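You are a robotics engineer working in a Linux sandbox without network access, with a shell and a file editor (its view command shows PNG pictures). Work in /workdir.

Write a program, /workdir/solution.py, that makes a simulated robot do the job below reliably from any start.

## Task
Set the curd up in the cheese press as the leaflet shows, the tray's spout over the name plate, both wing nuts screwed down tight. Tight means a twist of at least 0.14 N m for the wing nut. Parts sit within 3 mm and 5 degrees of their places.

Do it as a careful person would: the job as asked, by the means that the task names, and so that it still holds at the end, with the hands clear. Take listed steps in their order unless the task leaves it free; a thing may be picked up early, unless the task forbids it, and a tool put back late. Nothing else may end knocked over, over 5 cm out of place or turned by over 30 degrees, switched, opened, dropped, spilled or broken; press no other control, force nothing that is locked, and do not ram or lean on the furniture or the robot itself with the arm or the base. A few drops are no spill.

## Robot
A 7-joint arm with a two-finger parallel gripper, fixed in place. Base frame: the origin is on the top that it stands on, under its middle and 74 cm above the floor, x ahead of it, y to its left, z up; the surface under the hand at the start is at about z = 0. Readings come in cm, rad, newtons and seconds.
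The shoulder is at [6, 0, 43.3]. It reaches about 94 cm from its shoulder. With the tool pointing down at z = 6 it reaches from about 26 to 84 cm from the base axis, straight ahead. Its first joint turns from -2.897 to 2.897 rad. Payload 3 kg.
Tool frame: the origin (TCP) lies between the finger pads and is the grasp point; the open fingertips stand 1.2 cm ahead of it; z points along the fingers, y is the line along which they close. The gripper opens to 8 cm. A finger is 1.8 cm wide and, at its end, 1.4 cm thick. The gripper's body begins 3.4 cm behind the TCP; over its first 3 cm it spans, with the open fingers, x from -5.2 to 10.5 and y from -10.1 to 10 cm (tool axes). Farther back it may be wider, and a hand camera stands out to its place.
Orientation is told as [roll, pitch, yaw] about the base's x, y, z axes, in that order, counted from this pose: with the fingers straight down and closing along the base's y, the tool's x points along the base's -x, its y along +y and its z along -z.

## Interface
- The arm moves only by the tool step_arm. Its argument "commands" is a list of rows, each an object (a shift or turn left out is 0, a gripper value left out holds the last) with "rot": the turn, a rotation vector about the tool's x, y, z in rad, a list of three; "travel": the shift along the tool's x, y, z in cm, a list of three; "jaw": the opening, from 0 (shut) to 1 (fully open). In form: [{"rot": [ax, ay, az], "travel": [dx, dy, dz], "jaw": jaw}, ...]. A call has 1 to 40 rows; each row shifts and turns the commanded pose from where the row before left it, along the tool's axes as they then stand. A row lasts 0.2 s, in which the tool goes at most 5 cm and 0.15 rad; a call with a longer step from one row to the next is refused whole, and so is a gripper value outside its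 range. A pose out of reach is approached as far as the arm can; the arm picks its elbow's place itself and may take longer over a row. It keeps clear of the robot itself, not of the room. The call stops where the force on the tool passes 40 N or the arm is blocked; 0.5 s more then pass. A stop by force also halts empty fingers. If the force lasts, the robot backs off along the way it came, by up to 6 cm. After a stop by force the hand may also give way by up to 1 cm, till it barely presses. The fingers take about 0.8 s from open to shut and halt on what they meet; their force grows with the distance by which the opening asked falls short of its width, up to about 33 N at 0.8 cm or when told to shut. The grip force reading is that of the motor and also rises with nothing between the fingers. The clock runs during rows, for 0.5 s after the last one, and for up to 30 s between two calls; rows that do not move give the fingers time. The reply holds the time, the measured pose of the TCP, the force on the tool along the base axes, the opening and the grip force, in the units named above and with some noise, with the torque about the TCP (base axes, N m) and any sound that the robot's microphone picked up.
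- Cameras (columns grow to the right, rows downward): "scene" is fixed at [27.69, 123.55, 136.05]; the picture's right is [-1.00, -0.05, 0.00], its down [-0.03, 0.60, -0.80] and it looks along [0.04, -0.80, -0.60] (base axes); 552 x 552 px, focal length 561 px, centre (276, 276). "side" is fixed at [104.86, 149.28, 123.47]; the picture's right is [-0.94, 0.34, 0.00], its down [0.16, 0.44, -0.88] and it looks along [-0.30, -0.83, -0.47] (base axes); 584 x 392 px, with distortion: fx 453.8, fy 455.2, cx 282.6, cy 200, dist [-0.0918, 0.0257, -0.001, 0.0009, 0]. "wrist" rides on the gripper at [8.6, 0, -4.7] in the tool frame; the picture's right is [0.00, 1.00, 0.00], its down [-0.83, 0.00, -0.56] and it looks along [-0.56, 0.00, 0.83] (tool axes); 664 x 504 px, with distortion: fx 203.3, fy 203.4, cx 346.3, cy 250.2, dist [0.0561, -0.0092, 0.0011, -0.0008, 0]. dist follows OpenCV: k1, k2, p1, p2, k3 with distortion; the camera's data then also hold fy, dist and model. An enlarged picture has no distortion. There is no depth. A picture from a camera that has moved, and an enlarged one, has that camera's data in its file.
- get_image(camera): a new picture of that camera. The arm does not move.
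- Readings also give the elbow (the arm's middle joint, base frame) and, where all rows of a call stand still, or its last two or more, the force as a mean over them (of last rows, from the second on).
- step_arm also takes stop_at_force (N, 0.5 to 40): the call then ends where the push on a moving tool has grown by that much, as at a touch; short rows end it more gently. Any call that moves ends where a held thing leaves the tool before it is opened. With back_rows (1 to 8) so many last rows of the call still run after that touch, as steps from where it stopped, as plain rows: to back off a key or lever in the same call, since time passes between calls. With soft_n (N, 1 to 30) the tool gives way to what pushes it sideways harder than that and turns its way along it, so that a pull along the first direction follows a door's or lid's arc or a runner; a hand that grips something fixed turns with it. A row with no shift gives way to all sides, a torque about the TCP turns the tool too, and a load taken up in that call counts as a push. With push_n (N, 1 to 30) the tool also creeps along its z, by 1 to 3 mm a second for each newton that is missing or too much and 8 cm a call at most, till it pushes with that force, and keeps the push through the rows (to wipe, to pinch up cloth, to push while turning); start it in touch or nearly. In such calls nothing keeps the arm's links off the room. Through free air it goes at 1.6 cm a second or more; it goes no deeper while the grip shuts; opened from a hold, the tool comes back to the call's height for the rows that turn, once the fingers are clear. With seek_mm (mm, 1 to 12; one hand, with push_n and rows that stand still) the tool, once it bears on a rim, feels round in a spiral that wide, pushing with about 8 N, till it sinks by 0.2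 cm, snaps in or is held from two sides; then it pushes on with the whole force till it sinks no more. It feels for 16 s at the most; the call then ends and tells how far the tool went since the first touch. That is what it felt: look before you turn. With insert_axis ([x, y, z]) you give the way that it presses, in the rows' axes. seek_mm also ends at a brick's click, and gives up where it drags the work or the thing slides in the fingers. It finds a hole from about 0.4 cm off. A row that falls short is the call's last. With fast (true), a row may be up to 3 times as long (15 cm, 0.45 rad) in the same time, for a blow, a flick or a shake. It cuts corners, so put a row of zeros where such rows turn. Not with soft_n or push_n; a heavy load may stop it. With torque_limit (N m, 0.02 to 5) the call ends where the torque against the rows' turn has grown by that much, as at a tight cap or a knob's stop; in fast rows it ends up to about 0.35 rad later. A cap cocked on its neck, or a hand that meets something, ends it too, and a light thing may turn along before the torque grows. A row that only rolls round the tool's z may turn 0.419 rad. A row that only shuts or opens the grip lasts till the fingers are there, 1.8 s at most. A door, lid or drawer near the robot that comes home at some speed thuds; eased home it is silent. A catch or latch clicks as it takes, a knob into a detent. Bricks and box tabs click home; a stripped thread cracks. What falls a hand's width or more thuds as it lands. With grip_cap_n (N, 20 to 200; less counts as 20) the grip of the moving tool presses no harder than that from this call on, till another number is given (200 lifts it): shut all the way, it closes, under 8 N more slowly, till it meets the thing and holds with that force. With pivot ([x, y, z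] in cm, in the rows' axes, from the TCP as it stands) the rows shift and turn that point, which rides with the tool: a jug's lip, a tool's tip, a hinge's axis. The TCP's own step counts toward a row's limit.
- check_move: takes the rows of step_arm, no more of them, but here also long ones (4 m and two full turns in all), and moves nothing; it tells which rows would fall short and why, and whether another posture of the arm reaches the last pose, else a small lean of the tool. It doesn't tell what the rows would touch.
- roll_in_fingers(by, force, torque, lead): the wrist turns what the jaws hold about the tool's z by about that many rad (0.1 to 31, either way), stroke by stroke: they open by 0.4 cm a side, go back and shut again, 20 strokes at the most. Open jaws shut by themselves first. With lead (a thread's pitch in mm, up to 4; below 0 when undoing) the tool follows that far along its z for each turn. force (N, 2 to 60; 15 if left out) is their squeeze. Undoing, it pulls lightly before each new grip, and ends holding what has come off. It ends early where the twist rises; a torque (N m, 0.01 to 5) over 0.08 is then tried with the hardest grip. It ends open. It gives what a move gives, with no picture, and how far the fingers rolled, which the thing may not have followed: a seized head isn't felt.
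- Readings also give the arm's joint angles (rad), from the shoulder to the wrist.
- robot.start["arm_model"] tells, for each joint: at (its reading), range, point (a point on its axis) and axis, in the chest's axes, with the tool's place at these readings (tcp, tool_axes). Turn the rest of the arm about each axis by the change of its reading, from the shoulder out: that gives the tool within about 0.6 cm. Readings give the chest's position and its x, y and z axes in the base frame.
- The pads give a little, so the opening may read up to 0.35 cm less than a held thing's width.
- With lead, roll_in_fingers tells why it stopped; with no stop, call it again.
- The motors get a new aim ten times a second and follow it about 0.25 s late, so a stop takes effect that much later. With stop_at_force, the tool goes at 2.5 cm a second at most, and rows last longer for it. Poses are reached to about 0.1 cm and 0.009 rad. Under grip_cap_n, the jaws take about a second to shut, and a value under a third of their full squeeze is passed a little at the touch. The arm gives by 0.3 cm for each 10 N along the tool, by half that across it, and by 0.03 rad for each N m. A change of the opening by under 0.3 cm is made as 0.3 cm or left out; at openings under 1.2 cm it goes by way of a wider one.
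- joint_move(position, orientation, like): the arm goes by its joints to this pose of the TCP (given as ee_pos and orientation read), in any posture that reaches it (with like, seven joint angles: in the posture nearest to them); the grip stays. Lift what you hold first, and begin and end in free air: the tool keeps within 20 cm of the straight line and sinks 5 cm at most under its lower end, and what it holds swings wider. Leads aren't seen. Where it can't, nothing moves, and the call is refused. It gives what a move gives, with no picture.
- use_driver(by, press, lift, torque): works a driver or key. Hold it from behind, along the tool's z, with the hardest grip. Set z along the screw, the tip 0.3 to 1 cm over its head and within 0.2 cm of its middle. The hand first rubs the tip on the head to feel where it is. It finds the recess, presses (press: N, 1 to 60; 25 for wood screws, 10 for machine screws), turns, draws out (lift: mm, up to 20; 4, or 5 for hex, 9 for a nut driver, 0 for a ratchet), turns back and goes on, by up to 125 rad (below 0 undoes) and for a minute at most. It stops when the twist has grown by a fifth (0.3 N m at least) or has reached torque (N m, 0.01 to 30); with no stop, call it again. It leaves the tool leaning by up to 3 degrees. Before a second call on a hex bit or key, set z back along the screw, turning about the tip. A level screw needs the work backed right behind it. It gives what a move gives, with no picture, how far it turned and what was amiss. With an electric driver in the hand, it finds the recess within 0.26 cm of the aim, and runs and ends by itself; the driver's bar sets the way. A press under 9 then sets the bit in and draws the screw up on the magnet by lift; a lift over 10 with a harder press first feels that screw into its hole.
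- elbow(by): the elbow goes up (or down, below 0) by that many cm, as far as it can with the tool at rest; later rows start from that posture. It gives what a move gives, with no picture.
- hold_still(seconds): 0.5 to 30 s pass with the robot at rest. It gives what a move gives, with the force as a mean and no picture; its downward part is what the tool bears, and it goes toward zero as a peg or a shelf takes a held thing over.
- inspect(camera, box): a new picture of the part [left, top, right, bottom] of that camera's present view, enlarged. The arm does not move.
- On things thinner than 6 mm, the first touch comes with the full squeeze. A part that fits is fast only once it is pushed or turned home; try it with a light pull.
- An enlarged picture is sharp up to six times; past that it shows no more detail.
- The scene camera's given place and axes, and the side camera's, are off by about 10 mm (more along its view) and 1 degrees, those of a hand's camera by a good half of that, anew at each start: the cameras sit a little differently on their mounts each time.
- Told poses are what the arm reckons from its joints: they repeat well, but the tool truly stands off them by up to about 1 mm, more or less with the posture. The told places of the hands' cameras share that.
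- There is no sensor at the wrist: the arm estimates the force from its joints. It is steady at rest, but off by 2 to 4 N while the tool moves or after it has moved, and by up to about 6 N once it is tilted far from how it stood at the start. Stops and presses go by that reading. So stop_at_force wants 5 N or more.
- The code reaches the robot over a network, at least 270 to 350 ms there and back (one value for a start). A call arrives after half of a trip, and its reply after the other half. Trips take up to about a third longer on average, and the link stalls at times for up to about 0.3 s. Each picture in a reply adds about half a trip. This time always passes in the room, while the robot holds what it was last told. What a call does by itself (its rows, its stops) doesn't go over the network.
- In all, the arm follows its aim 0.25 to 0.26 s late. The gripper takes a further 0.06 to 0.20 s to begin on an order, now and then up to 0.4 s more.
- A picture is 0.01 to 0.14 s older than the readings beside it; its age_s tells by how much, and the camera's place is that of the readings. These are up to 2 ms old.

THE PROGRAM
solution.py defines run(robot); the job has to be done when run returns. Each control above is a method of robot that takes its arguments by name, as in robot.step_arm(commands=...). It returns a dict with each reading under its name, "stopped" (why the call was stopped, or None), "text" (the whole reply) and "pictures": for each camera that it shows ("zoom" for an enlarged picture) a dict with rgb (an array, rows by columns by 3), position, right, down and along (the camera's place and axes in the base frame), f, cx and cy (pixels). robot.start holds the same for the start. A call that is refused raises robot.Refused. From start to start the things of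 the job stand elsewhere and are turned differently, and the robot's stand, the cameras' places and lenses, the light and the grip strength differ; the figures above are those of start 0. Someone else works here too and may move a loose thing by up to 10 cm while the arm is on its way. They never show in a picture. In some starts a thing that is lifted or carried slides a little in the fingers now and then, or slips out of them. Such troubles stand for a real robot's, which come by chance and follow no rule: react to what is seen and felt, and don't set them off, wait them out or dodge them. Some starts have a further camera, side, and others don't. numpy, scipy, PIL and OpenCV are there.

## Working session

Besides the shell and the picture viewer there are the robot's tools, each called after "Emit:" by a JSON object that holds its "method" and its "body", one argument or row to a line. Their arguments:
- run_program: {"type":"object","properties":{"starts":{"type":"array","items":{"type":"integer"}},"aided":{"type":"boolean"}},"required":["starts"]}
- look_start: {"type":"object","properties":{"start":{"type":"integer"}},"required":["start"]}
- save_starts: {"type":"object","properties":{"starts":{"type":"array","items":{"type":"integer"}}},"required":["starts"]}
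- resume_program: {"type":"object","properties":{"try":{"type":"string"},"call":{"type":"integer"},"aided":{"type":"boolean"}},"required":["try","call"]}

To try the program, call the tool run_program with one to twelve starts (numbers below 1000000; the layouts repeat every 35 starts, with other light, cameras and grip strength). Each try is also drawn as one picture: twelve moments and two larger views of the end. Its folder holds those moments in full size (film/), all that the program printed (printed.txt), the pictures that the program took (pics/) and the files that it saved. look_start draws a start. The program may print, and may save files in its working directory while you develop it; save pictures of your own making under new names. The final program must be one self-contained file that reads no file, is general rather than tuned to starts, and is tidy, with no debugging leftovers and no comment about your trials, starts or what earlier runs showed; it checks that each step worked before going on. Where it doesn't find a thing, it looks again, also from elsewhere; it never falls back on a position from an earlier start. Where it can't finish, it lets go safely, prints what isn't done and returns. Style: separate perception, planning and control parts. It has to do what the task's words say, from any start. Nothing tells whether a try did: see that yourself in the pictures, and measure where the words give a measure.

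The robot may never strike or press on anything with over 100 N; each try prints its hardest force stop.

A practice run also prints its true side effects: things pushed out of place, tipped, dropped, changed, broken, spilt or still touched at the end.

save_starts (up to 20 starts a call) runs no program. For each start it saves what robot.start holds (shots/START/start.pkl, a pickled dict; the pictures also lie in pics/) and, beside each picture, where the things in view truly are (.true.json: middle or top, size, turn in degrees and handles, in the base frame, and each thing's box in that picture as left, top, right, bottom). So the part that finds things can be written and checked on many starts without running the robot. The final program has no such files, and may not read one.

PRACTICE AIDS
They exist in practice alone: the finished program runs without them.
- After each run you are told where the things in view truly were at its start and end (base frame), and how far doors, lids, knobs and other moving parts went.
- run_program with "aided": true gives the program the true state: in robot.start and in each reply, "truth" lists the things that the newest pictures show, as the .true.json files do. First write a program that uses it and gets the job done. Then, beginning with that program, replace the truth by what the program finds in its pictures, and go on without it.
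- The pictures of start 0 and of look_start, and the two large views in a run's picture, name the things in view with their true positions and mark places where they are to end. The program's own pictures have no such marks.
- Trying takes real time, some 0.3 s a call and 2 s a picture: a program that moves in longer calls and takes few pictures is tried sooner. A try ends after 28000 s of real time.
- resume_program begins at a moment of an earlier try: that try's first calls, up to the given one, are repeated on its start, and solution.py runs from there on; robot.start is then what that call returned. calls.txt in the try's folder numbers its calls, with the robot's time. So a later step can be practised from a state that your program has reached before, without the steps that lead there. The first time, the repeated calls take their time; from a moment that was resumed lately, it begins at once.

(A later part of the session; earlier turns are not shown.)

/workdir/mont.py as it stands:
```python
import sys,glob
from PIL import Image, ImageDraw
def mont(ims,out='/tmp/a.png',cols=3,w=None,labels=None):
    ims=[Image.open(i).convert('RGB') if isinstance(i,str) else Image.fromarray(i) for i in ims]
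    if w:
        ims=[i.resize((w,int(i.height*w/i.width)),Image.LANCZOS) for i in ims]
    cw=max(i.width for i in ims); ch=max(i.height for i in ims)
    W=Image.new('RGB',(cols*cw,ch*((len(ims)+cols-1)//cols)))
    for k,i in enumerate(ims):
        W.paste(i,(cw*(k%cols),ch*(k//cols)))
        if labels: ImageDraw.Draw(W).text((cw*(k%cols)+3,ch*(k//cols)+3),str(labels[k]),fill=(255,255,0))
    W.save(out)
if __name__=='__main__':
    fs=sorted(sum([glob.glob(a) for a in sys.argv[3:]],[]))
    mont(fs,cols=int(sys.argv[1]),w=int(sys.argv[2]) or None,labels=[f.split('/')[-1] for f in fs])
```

```bash
cd /workdir; head -48 runs/050_start26/log.txt | cut -c1-200; echo; cut -c1-170 runs/050_start160/log.txt | head -60
```

```text
[21|32] SURVEY ['tra[-20.   7.]', 'cur[-27.  -7.]', 'mou[-16.  -5.]', 'fol[-29. -19.]', 'blo[29. 12.]', 'cro[ -1. -17.]', 'spr[ 0. 12.]', 'spr[10. 12.]', 'was[17.  1.]', 'was[24.  1.]', 'win[26. -8.]'
[25|56] press [53.39  5.31  0.03] -134.92 0.71
[25|56] STEP tray 0  cpu 24
[29|65]  exam tray at [-19.99   6.83   2.25] axis [ 0. -0.  1.] [0.72, 0.74]
[29|65]   plan seat=True 0.7+0.6 tilt 10>10 lean 0 grip [-4.86  3.3   2.04] w 0.3 cpu 2
[41|88]   hand 0.82 d [-0.08 -0.01  0.05] rot [-0.4  0.2 -0.1] w 0.28
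[47|97]   hand 0.80 d [ 0.    0.02 -0.  ] rot [ 0.   0.2 -0. ] w 0.28
[47|97]   seat shift [-0.01 -0.02  0.  ]
[53|108]   lower True [-0.05 -0.01 -0.01] drop 0.0 F [ 1.5 -0.8 -5.1]
[60|119]   seat check tray: 0.81 off [-0.04  0.02 -0.09] tilt 0.3 ok
[60|119] STEP curd 0  cpu 34
[66|130]  exam curd at [-26.96  -6.6    3.58] axis [ 0. -0.  1.] [0.88, 0.88]
[66|130]   plan seat=True 0.1+0.3 tilt 0>0 lean 0 grip [0.  0.  3.3] w 5.8 cpu 0
[80|161]   close True 5.8 5.21 3.5 first (5.21, 3.4) mean 3.4
[83|165]   hand 0.82 d [-0.08  0.01  0.1 ] rot [0.3 0.1 0. ] w 5.18
[87|189]   hand 0.77 d [ 0.03  0.   -0.  ] rot [ 0.   0.1 -0. ] w 5.18
[87|189]   seat shift [0.01 0.01 0.  ]
[93|200]   lower True [-0.02 -0.   -0.05] drop 0.0 F [ 3.   0.6 -2.5]
[99|210]   seat check curd: 0.82 off [-0.01  0.02 -0.03] tilt 0.1 ok
[99|210] STEP mould 0  cpu 40
[105|222]  exam mould at [-16.52  -5.32   4.5 ] axis [ 0. -0.  1.] [0.74, 0.74]
[105|222]   plan seat=True 0.1+0.2 tilt 0>0 lean 0 grip [0.  0.  5.3] w 7.4 cpu 0
[117|245]   hand 0.83 d [ 0.02 -0.01  0.08] rot [ 0.2 -0.2  0. ] w 7.31
[122|253]   hand 0.78 d [ 0.04 -0.   -0.02] rot [0.1 0.1 0. ] w 7.31
[122|253]   seat shift [ 0.01 -0.02  0.  ]
[128|270]      STOP row 40: F [53.4, 5.28, 9.44] [0.0, -0.4, -1.3]
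[128|270]   lower True [ 0.07  0.01 -0.04] drop 0.0 F [ 0.  -0.4 -1.3]
[134|279]   seat check mould: 0.76 off [ 0.03 -0.01 -0.02] tilt 0.1 ok
[134|279] STEP follower 0  cpu 46
[138|288]  exam follower at [-29.23 -18.86   2.5 ] axis [ 0.   -0.37  0.93] [0.87, 0.9]
[138|288]   plan seat=True 0.1+1.1 tilt 12>10 lean 0 grip [-0.07  0.    2.49] w 1.6 cpu 4
[149|312]   hand 0.83 d [-0.05 -0.01  0.07] rot [ 0.1 -0.5 -0. ] w 1.51
[154|320]   hand 0.81 d [-0.    0.01 -0.  ] rot [-0.2 -0.3  0. ] w 1.51
[154|320]   seat shift [0.01 0.   0.  ]
[157|329]   lower True [-0.08  0.01 -0.12] drop 0.0 F [ 2.2 -1.4 -1.9]
[163|338]   seat check follower: 0.87 off [-0.05  0.03 -0.  ] tilt 0.1 ok
[163|338] STEP block 0  cpu 55
[167|347]  exam block at [28.53 11.64  2.55] axis [-0.  0.  1.] [0.82, 0.73]
[167|347]   plan seat=True 0.2+0.2 tilt 0>0 lean 0 grip [0.  0.  2.5] w 3.8 cpu 1
[178|368]   hand 0.89 d [-0.11 -0.    0.15] rot [ 0.2 -0.5  0. ] w 3.67
[183|378]   hand 0.85 d [-0.01 -0.    0.01] rot [-0.1  0.1  0. ] w 3.67
[183|378]   seat shift [-0.01 -0.02  0.  ]
[186|388]   lower True [ 0.02 -0.01 -0.12] drop 0.0 F [1.6 0.8 0.6]
[192|397]   seat check block: 0.71 off [-0.07 -0.07  0.04] tilt 1.3 ok
[192|397] STEP crossbar 0  cpu 62
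[196|405]  exam crossbar at [ -1.48 -16.6    1.87] axis [0. 0. 1.] [0.58, 0.58]
[196|405]   plan seat=True 1.2+0.2 tilt 0>0 lean 0 grip [0.  0.  1.7] w 2.4 cpu 2
[207|428]   hand 0.55 d [-0.05 -0.02  0.13] rot [ 0.4 -0.8  0.2] w 2.38

[23|40] SURVEY ['tra[-20.   7.]', 'cur[-19.  -8.]', 'mou[-17. -19.]', 'fol[-36. -18.]', 'blo[32. 11.]', 'cro[  0. -14.]', 'spr[12. 11.]', 'spr[17. 11.]', 'was[17.  1.]', 
[27|62] press [33.92 16.48 -0.05] -90.26 0.67
[27|62] STEP tray 0  cpu 24
[31|70]  exam tray at [-20.02   6.71   2.19] axis [0.   0.01 1.  ] [0.85, 0.8]
[31|70]   plan seat=True 0.7+0.4 tilt 20>20 lean 0 grip [-4.86  3.39  2.02] w 0.3 cpu 3
[42|93]   hand 0.83 d [0.02 0.   0.13] rot [-0.4 -0.2 -0. ] w 0.29
[47|100]   hand 0.81 d [0.   0.02 0.01] rot [-0.1 -0.1  0. ] w 0.29
[47|100]   seat shift [-0.04 -0.02  0.  ]
[53|110]   lower True [ 0.06 -0.01 -0.01] drop 0.0 F [ 0.1 -0.5  0.1]
[59|117]   seat check tray: 0.84 off [ 0.04 -0.02 -0.08] tilt 0.2 ok
[59|117] STEP curd 0  cpu 35
[67|133]  exam curd at [-18.75  -7.69   3.64] axis [ 0. -0.  1.] [0.85, 0.81]
[67|133]   plan seat=True 0.1+1.2 tilt 15>15 lean 0 grip [-0.08  0.    3.29] w 5.8 cpu 1
[71|140] Setback with the curd: the curd has gone from under the hand
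[79|154] press [33.93 16.46 -0.07] -90.1 0.68
[91|173] SURVEY ['cur[-26.  -7.]', 'mou[-17. -19.]', 'fol[-36. -18.]', 'blo[32. 11.]', 'cro[ -0. -14.]', 'spr[12. 11.]', 'spr[17. 11.]', 'was[24.  1.]', 'was[17.  1.]', '
[95|195]  exam curd at [-25.85  -6.69   3.66] axis [ 0. -0.  1.] [0.8, 0.85]
[95|195]   plan seat=True 0.1+1.2 tilt 15>15 lean 0 grip [-0.08  0.    3.29] w 5.8 cpu 1
[103|212]      STOP row 4: the held thing left the tool [27.38, 42.45, 4.55] [0.2, -0.8, 1.2]
[109|222]   close False 5.8 5.14 2.5 first (5.12, 0.1) mean 2.0
[111|225]   plan seat=True 0.2+1.2 tilt 15>15 lean 0 grip [-0.08  0.    3.29] w 5.8 cpu 1
[119|238]      STOP row 3: the held thing left the tool [27.4, 42.35, 4.49] [0.4, -0.1, -0.3]
[125|247]   close True 5.8 5.03 4.5 first (5.03, 4.9) mean 4.5
[128|251]   hand 0.60 d [-0.01  0.03  0.04] rot [-0.4  2.4  0.1] w 5.01
[133|283]   hand 0.52 d [ 0.08  0.   -0.02] rot [ 0.3  0.  -0.2] w 5.03
[133|283]   seat shift [ 0.04 -0.05  0.  ]
[139|294]   lower True [ 0.06 -0.04  0.05] drop 0.0 F [ 0.3 -0.4  3.5]
[148|311]   seat check curd: 0.69 off [ 0.05 -0.   -0.  ] tilt 0.3 ok
[148|311] STEP mould 0  cpu 66
[152|320]  exam mould at [-16.63 -19.21   4.26] axis [-0.   -0.31  0.95] [0.83, 0.72]
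[152|320]   plan seat=True 0.3+0.6 tilt 32>15 lean 0 grip [0.08 0.   5.29] w 7.4 cpu 1
[164|341]   hand 0.79 d [-0.03  0.02 -0.04] rot [-0.1  0.2 -0. ] w 7.32
[169|349]   hand 0.71 d [ 0.04  0.   -0.03] rot [ 0.1 -0.   0. ] w 7.32
[169|349]   seat shift [-0.05  0.07  0.  ]
[175|365]      STOP row 39: F [34.12, 16.73, 9.59] [0.4, 1.1, 0.6]
[176|367]      STOP row 2: F [34.13, 16.73, 9.58] [0.0, 0.9, 0.8]
[177|374]      STOP row 2: it sank and bears again, or is held from two sides [34.13, 16.35, 9.23] [0.5, 0.6, -0.1]
[177|374]   SEEK [ 0.   -0.38 -0.35] time: 373.7
[177|374]   lower True [ 0.16 -0.17 -0.02] drop 0.0 F [ 0.5  0.6 -0.1]
[183|383]   seat check mould: 0.74 off [ 0.17 -0.15 -0.01] tilt 0.0 ok
[183|383] STEP follower 0  cpu 72
[187|391]  exam follower at [-36.4  -17.48   2.21] axis [-0.24 -0.01  0.97] [0.76, 0.86]
[187|391]   plan seat=True 0.1+1.5 tilt 4>10 lean 0 grip [-0.07  0.    2.49] w 1.6 cpu 6
[198|418]   hand 0.94 d [0.   0.   0.11] rot [ 0.5  0.6 -0.1] w 1.51
[203|427]   hand 0.87 d [-0.  0.  0.] rot [-0.1  0.   0. ] w 1.51
[203|427]   seat shift [ 0.12 -0.12  0.  ]
[209|439]   lower True [-0.06  0.02  0.04] drop 0.0 F [-0.8 -0.5  0.7]
[215|449]   seat check follower: 0.88 off [ 0.1  -0.1   0.02] tilt 0.3 ok
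[215|449] STEP block 0  cpu 85
[219|457]  exam block at [32.34 10.73  2.62] axis [ 0. -0.  1.] [0.72, 0.8]
[219|457]   plan seat=True 0.2+0.3 tilt 15>15 lean 0 grip [0.16 0.   2.48] w 3.8 cpu 2
[229|479]   hand 0.85 d [-0.05  0.01  0.09] rot [-0.3 -0.3 -0.1] w 3.67
[233|485]   hand 0.80 d [0. 0. 0.] rot [-0.1  0.2 -0. ] w 3.67
[233|485]   seat shift [ 0.04 -0.07  0.  ]
[236|495]   lower True [ 0.14  0.04 -0.02] drop 0.0 F [-1.1 -0.1  1.5]
[242|504]   seat check block: 0.77 off [ 0.17 -0.03 -0.03] tilt 0.2 ok
[242|504] STEP crossbar 0  cpu 92
[246|516]  exam crossbar at [  0.05 -13.47   1.93] axis [ 0. -0.  1.] [0.67, 0.59]
[246|516]   plan seat=False 4.2+0.2 tilt 30>25 lean 5 grip [6.45 0.   1.58] w 2.4 cpu 1
[259|542]   hand 0.82 d [-0.1   0.02  0.03] rot [-0.1  0.4  0. ] w 2.38
```

```bash
cd /workdir && grep -E "Setback|REFUSED|CRASH|REROUTE|SHORT|SOUND|BAD|SEEK" runs/050_start*/log.txt | cut -c1-190; grep -h "seat check tray" runs/0[345]*/log.txt | awk '{$1=""; print}' | sort -t' ' -k6 | cut -c1-80 | tail -70
```

```text
runs/050_start116/log.txt:[142|287] Setback with the mould: the mould has gone from under the hand
runs/050_start116/log.txt:[323|662]   SEEK [ 0.14 -0.24 -1.93] time: 662.5
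runs/050_start116/log.txt:[359|730]   SEEK [ 0.   -0.05 -2.01] time: 730.3
runs/050_start116/log.txt:[388|783]      REFUSED joint_move it found no way there; nothing moved [30.8 16.9 18.7] [ 1.09  0.43 -0.19  2.85  0.64 -0.01  1.88] [ 0.64 -0.07 -0.04  2.97  0.11  
runs/050_start116/log.txt:[448|900]      REFUSED joint_move it found no way there; nothing moved [21.5  9.7 12.9] [ 1.    0.24 -0.08  2.89  1.63  0.16 -1.82] [ 1.11  0.23 -0.15  2.94  2.25  
runs/050_start116/log.txt:[450|902]      REFUSED joint_move it found no way there; nothing moved [21.5  9.7 12.9] [ 1.04  0.23 -0.1   2.92  1.94  0.1  -2.12] [ 1.11  0.23 -0.15  2.94  2.25  
runs/050_start116/log.txt:[452|903]      REFUSED joint_move it found no way there; nothing moved [21.5  9.7 12.9] [ 1.1   0.23 -0.15  2.93  2.11  0.07 -2.27] [ 1.11  0.23 -0.15  2.94  2.25  
runs/050_start154/log.txt:[241|483] Setback with the crossbar: the seat is not seen where it was
runs/050_start154/log.txt:[376|742]   SEEK [ 0.07  0.01 -1.99] time: 742.1
runs/050_start154/log.txt:[441|860]      REFUSED joint_move it found no way there; nothing moved [48.   8.8 23. ] [-0.07  0.2  -0.04  2.54 -2.06 -0.23 -0.06] [ 0.04  0.07 -0.02  2.68 -1.37  
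runs/050_start160/log.txt:[71|140] Setback with the curd: the curd has gone from under the hand
runs/050_start160/log.txt:[177|374]   SEEK [ 0.   -0.38 -0.35] time: 373.7
runs/050_start160/log.txt:[371|748]   SEEK [-0.14  0.02 -2.8 ] time: 747.6
runs/050_start160/log.txt:[373|756]   SEEK [-0.1  -0.02 -1.95] time: 755.7
runs/050_start160/log.txt:[436|869]      REFUSED joint_move it found no way there; nothing moved [39.   4.1 17.8] [-0.53  0.24  0.13  2.91 -1.15 -0.12 -0.95] [-0.39  0.29  0.09  2.66 -1.99 -
runs/050_start160/log.txt:[441|877]      REFUSED joint_move it found no way there; nothing moved [48.   9.1 23. ] [-0.16  0.21  0.06  2.53 -2.14 -0.23 -0.07] [ 0.04  0.08 -0.01  2.68 -1.38  
runs/050_start160/log.txt:[580|1149] Setback with the wing nut: no way to take it was found
runs/050_start160/log.txt:[613|1220] Setback with the wing nut: no way to take it was found
runs/050_start160/log.txt:[646|1299] Setback with the wing nut: no way to take it was found
runs/050_start160/log.txt:[682|1387] Setback with the wing nut: no way to take it was found
runs/050_start160/log.txt:[715|1461] Setback with the wing nut: no way to take it was found
runs/050_start160/log.txt:[748|1528] Setback with the wing nut: no way to take it was found
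runs/050_start160/log.txt:[851|1760]      REFUSED joint_move it found no way there; nothing moved [22.  44.8 13.5] [ 1.59  0.59 -0.03  2.24 -1.23  1.11 -0.34] [ 1.26  0.69  0.04  1.87 -0.2  
runs/050_start23/log.txt:[537|1069]      REFUSED joint_move it found no way there; nothing moved [29.3 18.8 18.6] [ 1.    0.35  0.04  2.9   1.04 -0.09  1.56] [ 0.68 -0.07  0.01  2.98  0.15  
runs/050_start24/log.txt:[342|698]      REFUSED joint_move it found no way there; nothing moved [36.   7.2 19.9] [ 0.69  0.34 -0.12  2.89  0.86 -0.07  1.51] [ 0.26 -0.11 -0.03  2.95 -0.08  0
runs/050_start24/log.txt:[355|728]   SEEK [-0.05  0.03 -1.82] time: 728.2
runs/050_start25/log.txt:[209|410] Setback with the crossbar: the crossbar has gone from under the hand
runs/050_start25/log.txt:[360|694]   SEEK [ 0.02  0.1  -1.94] time: 694.3
runs/050_start25/log.txt:[390|746]      REFUSED joint_move it found no way there; nothing moved [ 29.6 -25.5  15.2] [-0.15  0.47 -0.16  2.8   0.99 -0.1   0.98] [-0.3   0.4  -0.09  2.6   1.89
runs/050_start25/log.txt:[395|754]      REFUSED joint_move it found no way there; nothing moved [ 55.8 -16.1  22.2] [-0.35  0.29  0.02  2.42  2.   -0.18 -1.44] [-0.2   0.27  0.01  2.4   1.39
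runs/050_start26/log.txt:[240|492] Setback with the spring: the spring has gone from under the hand
runs/050_start26/log.txt:[283|580]   SEEK [-0.05  0.03 -1.98] time: 580.5
runs/050_start26/log.txt:[320|645]   SEEK [-0.04  0.01 -4.74] time: 645.3
runs/050_start26/log.txt:[502|1002] Setback with the wing nut: the fingers did not close on the wing nut as they should
runs/050_start27/log.txt:[69|146] Setback with the curd: the curd has gone from under the hand
runs/050_start27/log.txt:[331|690]      REFUSED joint_move it found no way there; nothing moved [30.8 17.2 18.7] [ 1.07  0.43 -0.16  2.85  0.68 -0.03  1.83] [ 0.64 -0.07 -0.03  2.97  0.11  0
runs/050_start28/log.txt:[283|571]   SEEK [ 0.04  0.12 -2.  ] time: 571.1
runs/050_start28/log.txt:[343|675]      REFUSED joint_move it found no way there; nothing moved [35.2 12.  21.9] [ 0.83  0.38 -0.14  2.87  0.72 -0.09  1.5 ] [ 0.4  -0.18 -0.    2.94 -0.18  0
runs/050_start28/log.txt:[356|706]   SEEK [ 0.02 -0.1  -1.86] time: 705.5
runs/050_start30/log.txt:[116|254]      SOUND ['heard: thud']
runs/050_start30/log.txt:[118|259] Setback with the mould: the part has slipped from the fingers
runs/050_start30/log.txt:[348|718]      REFUSED joint_move it found no way there; nothing moved [35.3 11.9 22. ] [ 0.86  0.38 -0.14  2.84  0.9  -0.06  1.39] [ 0.39 -0.18 -0.    2.94 -0.15  0
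runs/050_start31/log.txt:[317|631] Setback with the washer: the washer was not lifted
runs/050_start31/log.txt:[539|1057]      REFUSED joint_move it found no way there; nothing moved [29.5 18.6 21.2] [ 1.02  0.35  0.03  2.91  1.03 -0.09  1.61] [ 0.67 -0.19  0.    2.98  0.13  
runs/050_start33/log.txt:[69|146] Setback with the curd: the curd has gone from under the hand
runs/050_start33/log.txt:[294|609]   SEEK [-0.08  0.05 -1.91] time: 608.9
runs/050_start33/log.txt:[356|718] Setback with the washer: the washer was not lifted
runs/050_start33/log.txt:[578|1141]      REFUSED joint_move it found no way there; nothing moved [35.8 -4.4 18.7] [ 0.23  0.34 -0.04  2.93  0.85 -0.08  1.71] [-0.14 -0.07 -0.    2.98  0.13  
 seat check tray: 0.79 off [ 0. -0.02 -0.07] tilt 0.1 ok
 seat check tray: 0.79 off [ 0. 0.01 -0.06] tilt 0.2 ok
 seat check tray: 0.80 off [ 0. 0.06 -0.09] tilt 0.4 ok
 seat check tray: 0.80 off [ 0. 0.07 -0.11] tilt 0.1 ok
 seat check tray: 0.80 off [ 0.01 -0.01 -0.02] tilt 0.2 ok
 seat check tray: 0.80 off [ 0.01 -0.04 -0.08] tilt 0.1 ok
 seat check tray: 0.79 off [ 0.01 0.02 -0.06] tilt 0.1 ok
 seat check tray: 0.84 off [ 0.02 -0.04 -0.13] tilt 0.4 ok
 seat check tray: 0.78 off [ 0.02 -0.06 0. ] tilt 0.7 ok
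 seat check tray: 0.82 off [ 0.03 -0.06 -0.1 ] tilt 0.1 ok
 seat check tray: 0.82 off [ 0.03 0.01 -0.07] tilt 0.2 ok
 seat check tray: 0.81 off [ 0.03 0.01 -0.12] tilt 0.2 ok
 seat check tray: 0.78 off [ 0.03 0.07 -0.12] tilt 0.7 ok
 seat check tray: 0.84 off [ 0.04 -0.02 -0.08] tilt 0.2 ok
 seat check tray: 0.84 off [ 0.04 -0.03 -0.11] tilt 0.3 ok
 seat check tray: 0.82 off [ 0.04 -0.04 -0.08] tilt 0.3 ok
 seat check tray: 0.78 off [ 0.04 -0.08 -0.05] tilt 0.2 ok
 seat check tray: 0.75 off [ 0.04 0.06 -0.05] tilt 0.1 ok
 seat check tray: 0.78 off [ 0.05 -0.03 -0.13] tilt 0.2 ok
 seat check tray: 0.81 off [ 0.05 -0.08 -0.06] tilt 0.5 ok
 seat check tray: 0.82 off [ 0.06 -0.03 -0.17] tilt 0.4 ok
 seat check tray: 0.77 off [ 0.06 -0.08 -0.04] tilt 0.1 ok
 seat check tray: 0.82 off [ 0.08 -0.07 -0.14] tilt 0.6 ok
 seat check tray: 0.77 off [ 0.08 0.02 -0.06] tilt 0.1 ok
 seat check tray: 0.79 off [ 0.09 -0.03 -0.07] tilt 0.4 ok
 seat check tray: 0.64 off [ 0.09 -0.09 -0.12] tilt 0.4 ok
 seat check tray: 0.80 off [ 0.1 -0.06 -0.09] tilt 0.5 ok
 seat check tray: 0.74 off [ 0.1 -0.09 -0.09] tilt 0.7 ok
 seat check tray: 0.79 off [ 0.1 0.04 -0.11] tilt 0.5 ok
 seat check tray: 0.79 off [ 0.1 0.07 -0.04] tilt 0.2 ok
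 seat check tray: 0.86 off [ 0.11 -0. -0.05] tilt 0.1 ok
 seat check tray: 0.77 off [ 0.11 -0.01 -0.02] tilt 0.1 ok
 seat check tray: 0.83 off [ 0.11 -0.01 -0.1 ] tilt 0.2 ok
 seat check tray: 0.80 off [-0. -0.01 -0.09] tilt 0.6 ok
 seat check tray: 0.76 off [-0. -0.03 -0.11] tilt 0.2 ok
 seat check tray: 0.79 off [-0. 0.05 -0.12] tilt 0.1 ok
 seat check tray: 0.81 off [-0. 0.06 -0.1 ] tilt 0.4 ok
 seat check tray: 0.84 off [-0.01 -0.02 -0.11] tilt 0.2 ok
 seat check tray: 0.81 off [-0.01 -0.03 -0.06] tilt 0.1 ok
 seat check tray: 0.82 off [-0.02 -0.01 -0.12] tilt 0.2 ok
 seat check tray: 0.83 off [-0.02 -0.02 -0.07] tilt 0.1 ok
 seat check tray: 0.78 off [-0.02 -0.05 -0.02] tilt 0.7 ok
 seat check tray: 0.82 off [-0.02 -0.08 -0.01] tilt 0.2 ok
 seat check tray: 0.80 off [-0.02 -0.08 -0.14] tilt 0.3 ok
 seat check tray: 0.81 off [-0.02 -0.09 -0.08] tilt 0.1 ok
 seat check tray: 0.75 off [-0.02 0.03 -0.05] tilt 0.2 ok
 seat check tray: 0.77 off [-0.02 0.04 -0.06] tilt 0.5 ok
 seat check tray: 0.83 off [-0.02 0.08 -0.1 ] tilt 0.1 ok
 seat check tray: 0.75 off [-0.03 -0.04 0. ] tilt 0.6 ok
 seat check tray: 0.78 off [-0.03 -0.06 -0.07] tilt 0.7 ok
 seat check tray: 0.77 off [-0.03 0.01 -0.07] tilt 0.2 ok
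 seat check tray: 0.82 off [-0.03 0.01 -0.07] tilt 0.2 ok
 seat check tray: 0.83 off [-0.03 0.05 -0.06] tilt 0.2 ok
 seat check tray: 0.81 off [-0.04 -0.01 -0.09] tilt 0.2 ok
 seat check tray: 0.76 off [-0.04 -0.02 -0.14] tilt 0.0 ok
 seat check tray: 0.80 off [-0.04 -0.03 -0.12] tilt 0.5 ok
 seat check tray: 0.73 off [-0.04 -0.04 -0.07] tilt 0.1 ok
 seat check tray: 0.79 off [-0.04 -0.04 -0.09] tilt 0.4 ok
 seat check tray: 0.79 off [-0.04 0. -0.1 ] tilt 0.3 ok
 seat check tray: 0.81 off [-0.04 0.02 -0.09] tilt 0.3 ok
 seat check tray: 0.80 off [-0.04 0.03 -0.04] tilt 0.2 ok
 seat check tray: 0.75 off [-0.05 -0. -0.05] tilt 0.1 ok
 seat check tray: 0.82 off [-0.05 -0.02 -0.1 ] tilt 0.3 ok
 seat check tray: 0.79 off [-0.06 -0.03 -0.17] tilt 0.3 ok
 seat check tray: 0.82 off [-0.06 -0.1 -0.14] tilt 0.4 ok
 seat check tray: 0.83 off [-0.06 0.03 -0.08] tilt 0.1 ok
 seat check tray: 0.84 off [-0.06 0.07 -0.06] tilt 0.3 ok
 seat check tray: 0.85 off [-0.08 0.01 -0.1 ] tilt 0.5 ok
 seat check tray: 0.80 off [-0.11 -0.06 -0.05] tilt 0.2 ok
```

```bash
cd /workdir && sed -n 48,135p runs/050_start26/log.txt | cut -c1-200; ls runs/050_start26/ | grep -E "ov_" | tr '\n' ' '
```

```text
[207|428]   hand 0.55 d [-0.05 -0.02  0.13] rot [ 0.4 -0.8  0.2] w 2.38
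[212|437]   hand 0.63 d [0.02 0.01 0.04] rot [-0.1 -0.2 -0.3] w 2.38
[212|437]   seat shift [-0.01  0.05  0.  ]
[219|449]   hand 0.61 d [0.   0.01 0.03] rot [-0.1 -0.2 -0.2] w 2.38
[221|451]   hand 0.60 d [-0.    0.    0.01] rot [ 0.2 -0.1 -0. ] w 2.38
[222|460]   lower True [-0.06 -0.04 -0.16] drop 0.0 F [ 1.7 -2.  -0.7]
[228|469]   seat check crossbar: 0.75 off [-0.09  0.07 -0.1 ] tilt 0.6 ok
[228|469] STEP spring -1  cpu 72
[234|482]  exam spring at [ 0.03 11.62  2.47] axis [ 0.   -0.02  1.  ] [0.93, 0.74]
[234|482]   plan seat=True 0.1+0.2 tilt 14>15 lean 0 grip [-0.08  0.    2.19] w 1.6 cpu 1
[240|492] Setback with the spring: the spring has gone from under the hand
[246|502] press [53.4   5.32  0.03] -134.86 0.64
[258|522] SURVEY ['spr[10. 12.]', 'spr[ 6. 11.]', 'was[24.  1.]', 'was[17.  1.]', 'win[26. -9.]', 'win[-2. -9.]']
[262|536]  exam spring at [10.36 11.9   2.58] axis [-0.  0.  1.] [0.75, 0.81]
[262|536]   plan seat=True 0.2+0.2 tilt 15>15 lean 0 grip [-0.08  0.    2.19] w 1.6 cpu 1
[274|555]   hand 0.31 d [0. 0. 0.] rot [0. 0. 0.] w 1.62
[278|561]   hand 0.54 d [0. 0. 0.] rot [0. 0. 0.] w 1.62
[278|561]   seat shift [ 0.02 -0.01  0.  ]
[281|573]      STOP row 28: F [59.54, 11.2, 17.67] [-0.4, -1.9, -2.0]
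[282|574]      STOP row 3: F [59.55, 11.2, 17.67] [0.3, -0.9, -1.6]
[283|580]      STOP row 2: it sank and bears again, or is held from two sides [59.5, 11.23, 15.69] [2.3, 0.1, 0.3]
[283|580]   SEEK [-0.05  0.03 -1.98] time: 580.5
[283|580]   lower True [ 0.03 -0.05 -0.64] drop 0.0 F [2.3 0.1 0.3]
[291|592]   seat check spring: 0.94 off [-0.01 -0.08 -0.18] tilt 0.2 ok
[291|592] STEP spring 1  cpu 93
[297|603]  exam spring at [ 5.62 10.86  2.58] axis [-0.  0.  1.] [0.72, 0.69]
[297|603]   plan seat=True 0.1+0.2 tilt 15>15 lean 0 grip [-0.08  0.    2.19] w 1.6 cpu 0
[308|620]   hand 0.70 d [0. 0. 0.] rot [0. 0. 0.] w 1.57
[313|626]   hand 0.78 d [0. 0. 0.] rot [0. 0. 0.] w 1.54
[313|626]   seat shift [ 0.07 -0.06  0.  ]
[318|636]      STOP row 7: F [47.49, -0.77, 20.51] [2.7, -1.0, 0.3]
[319|637]      STOP row 2: F [47.5, -0.77, 20.51] [2.4, -0.5, 0.2]
[320|645]      STOP row 2: it sank and bears again, or is held from two sides [47.46, -0.76, 15.77] [1.6, 0.3, -1.2]
[320|645]   SEEK [-0.04  0.01 -4.74] time: 645.3
[320|645]   lower True [-0.06  0.06 -0.55] drop 0.0 F [ 1.6  0.3 -1.2]
[328|657]   seat check spring: 0.78 off [0.05 0.05 0.05] tilt 0.2 ok
[328|657] STEP washer -1  cpu 100
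[332|665]  exam washer at [24.03  0.97  2.25] axis [-0.  0.  1.] [0.92, 0.77]
[332|665]   plan seat=True 1.6+0.5 tilt 0>0 lean 0 grip [0.  0.  0.7] w 2.4 cpu 1
[344|686]   hand 0.90 d [ 0.04 -0.    0.1 ] rot [-0.4  0.1  0. ] w 2.27
[349|695]   hand 0.86 d [-0.01  0.    0.01] rot [-0.   0.2  0. ] w 2.27
[349|695]   seat shift [-0.12 -0.01  0.  ]
[354|705]      STOP row 9: F [59.32, 11.33, 18.9] [0.7, 0.1, -1.5]
[355|707]      STOP row 6: F [59.33, 11.33, 18.38] [2.9, -1.4, -2.2]
[356|709]   lower True [ 0.04 -0.01  0.03] drop 0.0 F [ 5.9 -0.9  0.8]
[362|718]   seat check washer: 0.84 off [-0.07 -0.05  0.01] tilt 0.5 ok
[362|718] STEP washer 1  cpu 107
[369|733]  exam washer at [17.02  0.98  2.22] axis [-0.  0.  1.] [0.9, 0.56]
[369|733]   plan seat=True 1.2+0.5 tilt 0>0 lean 0 grip [0.  0.  0.7] w 2.4 cpu 1
[383|756]   hand 0.86 d [-0.01 -0.    0.04] rot [ 0.4  0.1 -0. ] w 2.3
[388|765]   hand 0.90 d [-0.  0.  0.] rot [ 0.1  0.  -0. ] w 2.3
[388|765]   seat shift [0.08 0.   0.  ]
[392|775]   lower True [-0.02 -0.05 -0.09] drop 0.0 F [ 3.4 -1.  -1.9]
[398|784]   seat check washer: 0.79 off [ 0.03 -0.07 -0.08] tilt 0.9 ok
[398|784] STEP wing nut -1  cpu 113
[408|802]  exam wing nut at [25.98 -8.56  2.23] axis [-0. -0.  1.] [0.78, 0.81]
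[408|802]   plan seat=True 3.9+0.2 tilt 10>10 lean 0 grip [-0.15  0.    1.54] w 1.6 cpu 1
[419|826]   hand 0.81 d [ 0.06 -0.01  0.09] rot [-0.3 -0.  -0.3] w 1.6
[425|841]   hand 0.77 d [ 0.03 -0.   -0.03] rot [-0.1 -0.3 -0.1] w 1.6
[425|841]   seat shift [ 0.09 -0.1   0.  ]
[431|852]      STOP row 6: F [59.57, 11.15, 19.85] [2.8, -0.8, -3.8]
[431|852]   lower True [ 0.06 -0.04  0.1 ] drop 0.0 F [ 2.8 -0.8 -3.8]
[433|857]      STOP row 2: F [59.17, 11.22, 19.82] [-2.1, -0.8, 0.3]
[433|857]   thread True -0.03 [-2.1 -0.8  0.3] [0.13 0.17 0.08]
[444|875]   nut -1 z 18.14 d [ 0.18  0.08 -0.07] dyaw 1 sup 0.87 q [-0.44  0.46  0.62  2.22 -0.49  0.59 -2.28]
[466|925]   nut -1 z 17.90 d [0.03 0.   0.02] dyaw -1 sup 0.81 q [-0.45  0.48  0.63  2.21 -0.51  0.59 -2.27]
[484|966]   nut -1 z 17.63 d [-0.02 -0.02 -0.02] dyaw -0 sup 0.80 q [-0.45  0.48  0.63  2.21 -0.51  0.58 -2.27]
[486|970] STEP wing nut 1  cpu 123
[492|980]  exam wing nut at [-2.16 -9.16  2.  ] axis [ 0.01  1.   -0.  ] [0.88, 0.91]
[492|980]   plan seat=False 4.1+0.8 tilt 45>45 lean 90 grip [-0.29  0.5   0.49] w 3.9 cpu 2
[500|998]   close False 3.88 0.0 28.9 
[502|1002] Setback with the wing nut: the fingers did not close on the wing nut as they should
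[508|1009] press [53.39  5.3  -0.01] -134.8 0.62
[512|1016]   seat check wing nut: 0.04 off [0.01 0.   0.01] tilt 1.2 ok
[525|1040] SURVEY ['win[-2. -8.]']
[531|1059]  exam wing nut at [-1.95 -7.75  2.23] axis [-0. -0.  1.] [0.75, 0.75]
[531|1059]   plan seat=False 7.6+0.3 tilt 29>29 lean 0 grip [-0.12  0.72  2.48] w 4.2 cpu 2
[545|1087]   hand 0.94 d [ 0.17 -0.01 -0.02] rot [ 0.5  6.  -0.2] w 3.95
[552|1103]   hand 0.91 d [-0.07  0.    0.05] rot [-0.1  0.7 -0.2] w 3.95
[562|1120]  exam wing nut at [-22.05 -11.93   2.23] axis [-0. -0.  1.] [0.81, 0.79]
[562|1120]   plan seat=True 0.9+0.2 tilt 0>0 lean 0 grip [0.  0.  1.4] w 1.6 cpu 1
[573|1139]   hand 0.83 d [-0.02 -0.01  0.01] rot [-0.1  0.  -0.8] w 1.62
[578|1146]   hand 0.82 d [ 0.01 -0.   -0.01] rot [ 0.1 -0.1 -0. ] w 1.62
[578|1146]   seat shift [-0.03  0.    0.  ]
[584|1157]      STOP row 7: F [47.3, -0.74, 19.62] [0.8, -2.6, 0.0]
[584|1157]   lower True [-0.05  0.01  0.14] drop 0.0 F [ 0.8 -2.6  0. ]
[586|1163]      STOP row 5: F [47.36, -0.63, 19.57] [2.9, 1.9, -1.2]
[586|1163]   thread True -0.05 [ 2.9  1.9 -1.2] [-0.1   0.17  0.31]
ov_0029_1_exam.jpg ov_0041_2_hand.jpg ov_0047_3_hand.jpg ov_0060_4_seated.jpg ov_0066_5_exam.jpg ov_0083_6_hand.jpg ov_0087_7_hand.jpg ov_0099_8_seated.jpg ov_0105_9_exam.jpg ov_0117_0_hand.jpg ov_0122_1_hand.jpg ov_0134_2_seated.jpg ov_0138_3_exam.jpg ov_0149_4_hand.jpg ov_0154_5_hand.jpg ov_0154_6_guide.jpg ov_0163_7_seated.jpg ov_0167_8_exam.jpg ov_0178_9_hand.jpg ov_0183_0_hand.jpg ov_0183_1_guide.jpg ov_0192_2_seated.jpg ov_0196_3_exam.jpg ov_0207_4_hand.jpg ov_0212_5_hand.jpg ov_0212_6_guide.jpg ov_0219_7_hand.jpg ov_0221_8_hand.jpg ov_0228_9_seated.jpg ov_0234_0_exam.jpg ov_0262_1_exam.jpg ov_0274_2_hand.jpg ov_0278_3_hand.jpg ov_0278_4_guide.jpg ov_0291_5_seated.jpg ov_0297_6_exam.jpg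 ov_0308_7_hand.jpg ov_0313_8_hand.jpg ov_0313_9_guide.jpg ov_0328_0_seated.jpg ov_0332_1_exam.jpg ov_0344_2_hand.jpg ov_0349_3_hand.jpg ov_0349_4_guide.jpg ov_0362_5_seated.jpg ov_0369_6_exam.jpg ov_0383_7_hand.jpg ov_0388_8_hand.jpg ov_0388_9_guide.jpg ov_0398_0_seated.jpg ov_0408_1_exam.jpg ov_0419_2_hand.jpg ov_0425_3_hand.jpg ov_0425_4_guide.jpg ov_0444_5_nut.jpg ov_0466_6_nut.jpg ov_0484_7_nut.jpg ov_0492_8_exam.jpg ov_0512_9_seated.jpg ov_0531_0_exam.jpg ov_0545_1_hand.jpg ov_0552_2_hand.jpg ov_0562_3_exam.jpg ov_0573_4_hand.jpg ov_0578_5_hand.jpg ov_0578_6_guide.jpg ov_0595_7_nut.jpg ov_0617_8_nut.jpg ov_0632_9_nut.jpg ov_0639_0_nut.jpg ov_0648_1_nut.jpg ov_0670_2_nut.jpg ov_0679_3_nut.jpg ov_0719_4_nut.jpg 
```

View /workdir/runs/050_start26/film.png

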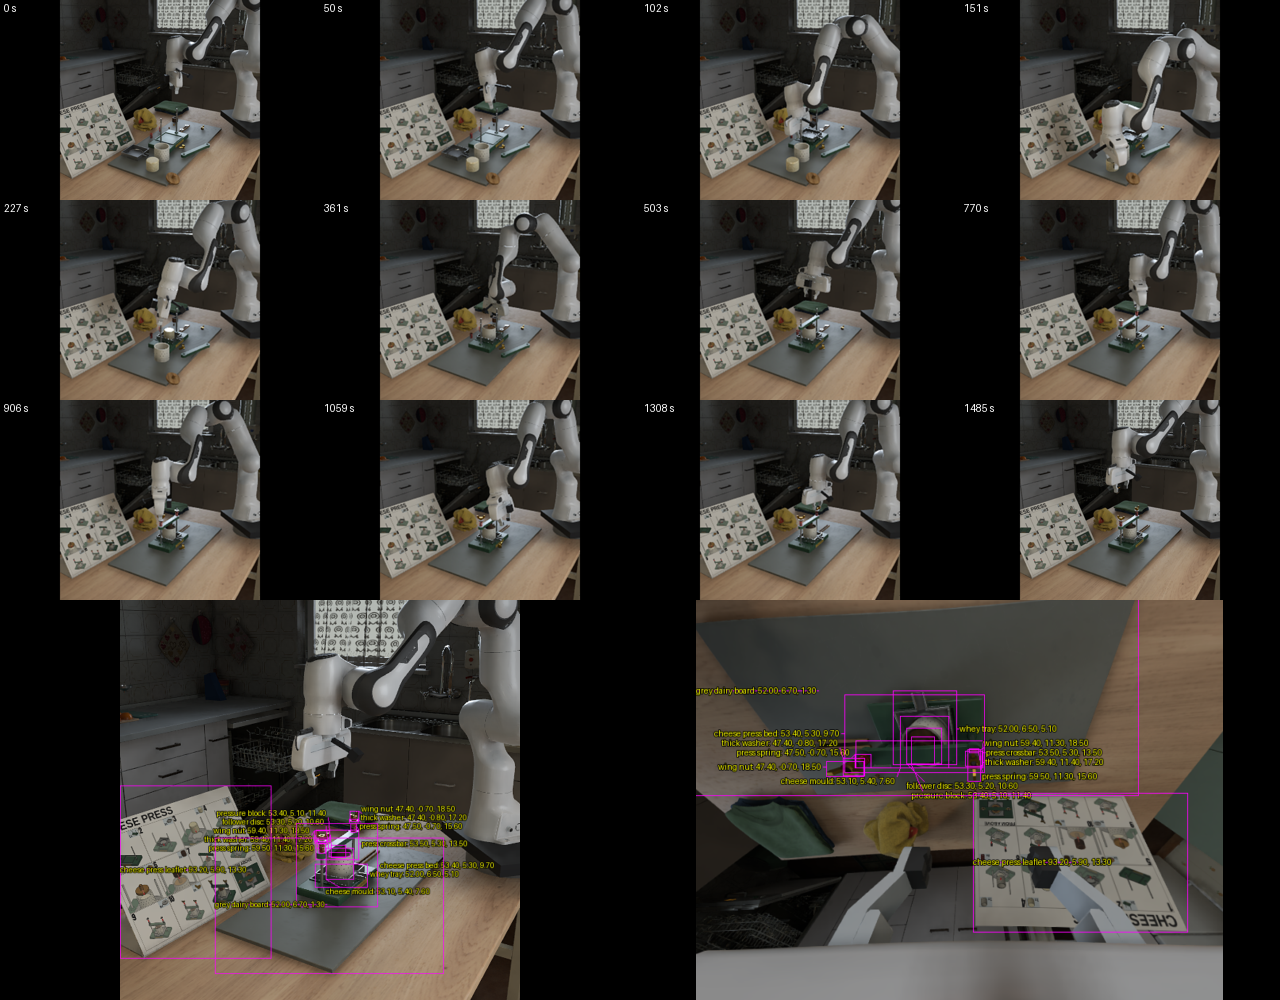

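```bash
cd /workdir/runs/050_start26 && ls pics | sed -n '/^\(49\|50\|51\|52\|53\|54\|55\)/p' | grep png | tr '\n' ' '; sed -n 488,548p calls.txt | tr '\n' ';'; cd /workdir; python3 mont.py 3 520 runs/050_start26/ov_0492* runs/050_start26/ov_0531* runs/050_start26/ov_0545*  runs/050_start26/ov_0512* runs/050_start26/ov_0578_6* runs/050_start26/ov_0719*; cat src/b_shapes.py
```

```text
492_zoom.png 494_zoom.png 515_zoom.png 517_zoom.png 534_zoom.png 536_zoom.png 541_zoom.png 544_zoom.png 549_zoom.png 559_zoom.png 488 973.7 s joint_move;489 974.0 s inspect;490 977.3 s joint_move;491 979.7 s joint_move;492 980.0 s inspect;493 987.2 s step_arm;494 988.9 s joint_move;495 990.1 s joint_move;496 990.5 s check_move;497 990.9 s inspect;498 994.0 s step_arm;499 995.6 s step_arm;500 997.6 s step_arm;501 999.9 s step_arm;502 1001.5 s step_arm;503 1003.0 s step_arm;504 1004.1 s step_arm;505 1006.4 s joint_move;506 1006.8 s inspect;507 1009.4 s joint_move;508 1009.7 s inspect;509 1012.1 s joint_move;510 1012.5 s inspect;511 1015.9 s joint_move;512 1016.2 s inspect;513 1023.3 s joint_move;514 1025.7 s joint_move;515 1026.0 s inspect;516 1028.1 s joint_move;517 1028.5 s inspect;518 1031.8 s joint_move;519 1032.2 s inspect;520 1034.4 s joint_move;521 1034.8 s inspect;522 1036.9 s joint_move;523 1037.2 s inspect;524 1040.3 s joint_move;525 1040.6 s inspect;526 1048.8 s joint_move;527 1049.2 s inspect;528 1052.1 s joint_move;529 1057.9 s joint_move;530 1059.1 s joint_move;531 1059.4 s inspect;532 1065.3 s step_arm;533 1066.7 s joint_move;534 1069.3 s joint_move;535 1072.0 s joint_move;536 1074.7 s joint_move;537 1076.1 s joint_move;538 1076.5 s check_move;539 1076.8 s inspect;540 1079.8 s step_arm;541 1081.7 s step_arm;542 1083.9 s step_arm;543 1085.3 s step_arm;544 1087.0 s step_arm;545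 1087.3 s inspect;546 1090.7 s joint_move;547 1092.6 s joint_move;548 1097.2 s joint_move;
# ======================================================================================
# The shapes of the things. A part's origin is the middle of its underside, z its axis.
# The press's origin is on the table under its middle, x toward a post, the name plate
# at -y.
# ======================================================================================

SIDES = (-1, 1)
BOARD_TOP, BED_TOP, RAIL_TOP = 1.2, 3.6, 2.0
POST_X, POST_RADIUS, POST_TOP, THREAD_FOOT = 8.5, 0.395, 18.3, 15.4
THREAD_PITCH = 0.125


def round_part(radius, height, bore=0.0, mouth=0.0, step=0.1):
    rings = [(r, z, 0, 0) for r in (radius, mouth) if r for z in (0, height)]
    return Shape([Tube(radius, 0, height, bore)], rings=rings,
                 walls=[(radius, 0, height, 0, 0)], step=step)


def tray_shapes():
    """The whole tray, and the tray as its spout alone shows it."""
    out, inner, high, gap, lip, end, low, floor = 5.0, 4.72, 2.18, 0.79, 1.1, 7.4, 1.7, 0.45
    solids = [box((-out, out), (-out, out), (0, floor)), box((-out, out), (inner, out), (0, high)),
              Tube(4.2, 0, 0.78, 3.85), box((-lip, lip), (-end, -out), (0, floor))]
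    spout, walls = [((-gap, -end, floor), (gap, -end, floor))], []
    for s in SIDES:
        solids += [box((s * inner, s * out), (-out, out), (0, high)),
                   box((s * gap, s * out), (-out, -inner), (0, high)),
                   box((s * gap, s * lip), (-end, -out), (0, low))]
        spout += [((s * w, -out, z), (s * w, -end, z))
                  for w, z in ((gap, low), (lip, low), (gap, floor))]
        for w in (out, inner):
            walls += [((0, w, high), (s * w, w, high)), ((s * w, w, high), (s * w, -w, high)),
                      ((s * w, -w, high), (s * gap, -w, high))]
    rings = [(3.76, 0.64, 0, 0), (3.92, 0.8, 0, 0), (4.24, 0.8, 0, 0)]
    return Shape(solids, walls + spout, rings, step=0.25), Shape(solids, spout, step=0.12)


def crossbar_shape():
    half, high, boss = 1.2, 1.4, 1.4
    solids = [box((-7.6, 7.6), (-half, half), (0.05, high - 0.05))]
    solids += [Tube(boss, 0, high, 0.46, (s * POST_X, 0)) for s in SIDES]
    lines = [((-7.6, s * half, z), (7.6, s * half, z)) for s in SIDES for z in (0.07, high - 0.07)]
    rings = [(r, z, s * POST_X, 0) for s in SIDES for r in (boss, 0.54) for z in (0, high)]
    return Shape(solids, lines, rings, [(boss, 0, high, s * POST_X, 0) for s in SIDES])


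def wing_nut_shape():
    radius, high, half = 0.825, 1.2, 0.178
    wing = [(0.7, 0.2), (1.5, 0.5), (2.1, 1.4), (2.0, 2.1), (1.3, 2.1), (0.7, 1.25)]
    solids, lines = [Tube(radius, 0, high, 0.42)], []
    for s in SIDES:
        solids.append(Hull([(s * x, t * half, z) for x, z in wing for t in SIDES]))
        lines += [((s * a[0], t * half, a[1]), (s * b[0], t * half, b[1]))
                  for a, b in zip(wing, wing[1:]) for t in SIDES]
        lines += [((s * x, -half, z), (s * x, half, z)) for x, z in wing[1:5]]
    rings = [(r, z, 0, 0) for r in (radius, 0.48) for z in (0, high)]
    return Shape(solids, lines, rings, [(radius, 0, high, 0, 0)], step=0.08)


def press_shape():
    out, inner, rim = 5.7, 5.07, 4.11
    solids = [box((-11, 11), (-6.5, 6.5), (BOARD_TOP, BED_TOP - 0.1))]
    for s in SIDES:
        solids += [box((-out, out), (s * inner, s * out), (BED_TOP - 0.1, rim - 0.1)),
                   box((s * inner, s * out), (-out, out), (BED_TOP - 0.1, rim - 0.1)),
                   Tube(POST_RADIUS, BED_TOP, POST_TOP - 0.1, at=(s * POST_X, 0)),
                   Tube(0.95, BED_TOP, BED_TOP + 0.8, at=(s * POST_X, 0))]
    lines = (rectangle(out, out, rim) + rectangle(5.27, 5.27, rim) + rectangle(out, out, BED_TOP)
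             + rectangle(inner, inner, BED_TOP) + rectangle(10.92, 6.42, BED_TOP - 0.08))
    walls = [(POST_RADIUS, BED_TOP + 1.2, POST_TOP - 0.2, s * POST_X, 0) for s in SIDES]
    rings = [(POST_RADIUS, THREAD_FOOT, s * POST_X, 0) for s in SIDES]
    return Shape(solids, lines, rings, walls, step=0.3)


def post_tips(xs):
    return Shape([Tube(POST_RADIUS, -9, -0.13, at=(x, 0)) for x in xs],
                 rings=[(r, z, x, 0) for x in xs
                        for r, z in ((0.29, 0), (POST_RADIUS, THREAD_FOOT - POST_TOP))],
                 walls=[(POST_RADIUS, -1.3, -0.2, x, 0) for x in xs], step=0.05)


def board_shape():
    solids = [box((-34, 34), (-18, 14), (0, BOARD_TOP)),
              box((14.5, 26.5), (0, 2), (BOARD_TOP, RAIL_TOP))]
    solids += [Tube(0.36, BOARD_TOP, 2.5, at=(x, 9)) for x in (16, 22)]
    corners = [(-33.95, -17.95), (33.95, -17.95), (33.95, 13.95), (-33.95, 13.95)]
    return Shape(solids, loop([(x, y, BOARD_TOP) for x, y in corners]), step=1.0)


def leaflet_shape():
    """A card that leans back from its foot, the middle of which is the origin."""
    face = [(-21, 0, 0), (21, 0, 0), (21, 9.6, 26.5), (-21, 9.6, 26.5)]
    return Shape([Hull(face + [(-21, 19.3, 0), (21, 19.3, 0)])], loop(face), step=1.0)


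TRAY, SPOUT = tray_shapes()
CURD = Shape([Tube(2.9, 0.3, 4.5), Tube(2.6, 0, 4.8)], walls=[(2.9, 0.3, 4.5, 0, 0)],
             rings=[(2.9, 0.3, 0, 0), (2.9, 4.5, 0, 0), (2.59, 4.8, 0, 0)], play=0.25)
MOULD = round_part(3.695, 6.6, bore=3.22, mouth=3.35, step=0.25)
FOLLOWER = Shape([Tube(3.08, 0.17, 1.0), Tube(2.9, 0, 1.0), Tube(0.8, 1.0, 3.1)],
                 rings=[(3.08, 0.17, 0, 0), (3.08, 1.0, 0, 0), (0.8, 1.0, 0, 0), (0.6, 3.2, 0, 0)],
                 walls=[(3.08, 0.17, 1.0, 0, 0), (0.8, 1.0, 3.0, 0, 0)], step=0.15)
BLOCK = round_part(1.895, 2.8, bore=0.86, mouth=0.93)
CROSSBAR = crossbar_shape()
SPRING = Shape([Tube(0.79, 0.1, 2.7), Tube(0.68, 0, 2.8)], walls=[(0.79, 0.2, 2.6, 0, 0)],
               rings=[(0.79, 0.07, 0, 0), (0.79, 2.73, 0, 0)], step=0.08, coil=True)
WASHER = round_part(1.2, 0.5, bore=0.44, mouth=0.53, step=0.08)
WING_NUT = wing_nut_shape()
PRESS = press_shape()
POST_TIP, POST_PAIR = post_tips([0]), post_tips([-POST_X, POST_X])
BOARD = board_shape()
LEAFLET = leaflet_shape()
KEPT_FREE = Shape([Tube(9, 0, 2)])
ROBOT_STAND = Shape([box((-30, 14.7), (-13.1, 21.7), (6.4, 10)), Tube(8.5, 10, 50, at=(6, 0))])

FINGERTIP_Z, FULL_OPENING, PAD_MIDDLE = 1.2, 8.0, (0.0, 0.0, 0.35)


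def finger_solids(opening):
    solids = []
    for s in SIDES:
        y = s * opening / 2
        pad = [(x, y + s * d, z) for d in (0, 1.4) for w, z in ((0.89, -0.47), (0.89, 0.95),
                                                                 (0.65, FINGERTIP_Z))
               for x in (-w, w)]
        shank = [(x, y + s * d, z) for w, ds, z in ((0.89, (0.8, 1.4), -0.45),
                                                    (1.05, (1.9, 2.6), -2.3))
                 for x in (-w, w) for d in ds]
        root = box((-1.05, 1.05), (y + s * 1.2, y + s * 2.6), (-3.5, -2.3))
        solids += [Hull(pad), Hull(shank), root]
    return solids


def hand_solids():
    lens = Pose([8.85, 0, -6.35], turn(Y * -34 * DEG))
    return [Hull([(x, y, z) for w, z in ((1.9, -3.4), (2.4, -10.5))
                  for x in (-w, w) for y in (-10.2, 10.2)]
                 + [(x, y, -10.5) for x in (-3.1, 3.1) for y in (-7, 7)]),
            box((-5.25, -2.0), (-1.75, 1.75), (-8.1, -4.4)),
            Hull(lens(list(itertools.product((-1.25, 1.25), repeat=3)))),
            Hull([(x, y, z + d) for x, z in ((2.5, -10), (8, -7))
                  for y in (-0.6, 0.6) for d in (-0.7, 0.7)]),
            Tube(3.3, -10.5, -8.8), Tube(4.6, -27, -10.3),
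            box((-3.1, 3.1), (-10, 10), (-15.5, -10.3))]


@functools.lru_cache(maxsize=None)
def hand_shape(opening):
    return Shape(finger_solids(opening) + hand_solids()[:2])


def open_fingers_shape(sides):
    """The edges that the hand's camera sees of the fully open fingers."""
    edges = [((0.849, 0.963, -0.38), (0.839, 0.968, 0.95)),
             ((0.8, 0.823, -0.489), (-0.9, 0.821, -0.49)),
             ((0.847, 1.461, -0.39), (0.832, 1.457, 0.95)),
             ((0.695, 0.15, 1.178), (0.72, 1.25, 1.174)),
             ((-0.935, 0.1, -0.434), (-0.941, 0.72, -0.447)),
             ((0.826, 0.1, -0.439), (0.834, 0.75, -0.447)),
             ((-0.951, 0.855, -0.565), (-1.056, 1.574, -1.809)),
             ((0.848, 1.566, -0.444), (1.004, 2.231, -1.683)),
             ((0.865, 0.851, -0.56), (0.953, 1.588, -1.807))]
    cores = [box((-0.7, 0.7), (s * 4.1, s * 5.3), (-0.3, 1.0)) for s in sides]
    lines = [(np.array(edge) + 4 * Y) * (1, s, 1) for edge in edges for s in sides]
    return Shape(cores, lines, step=0.06)
```

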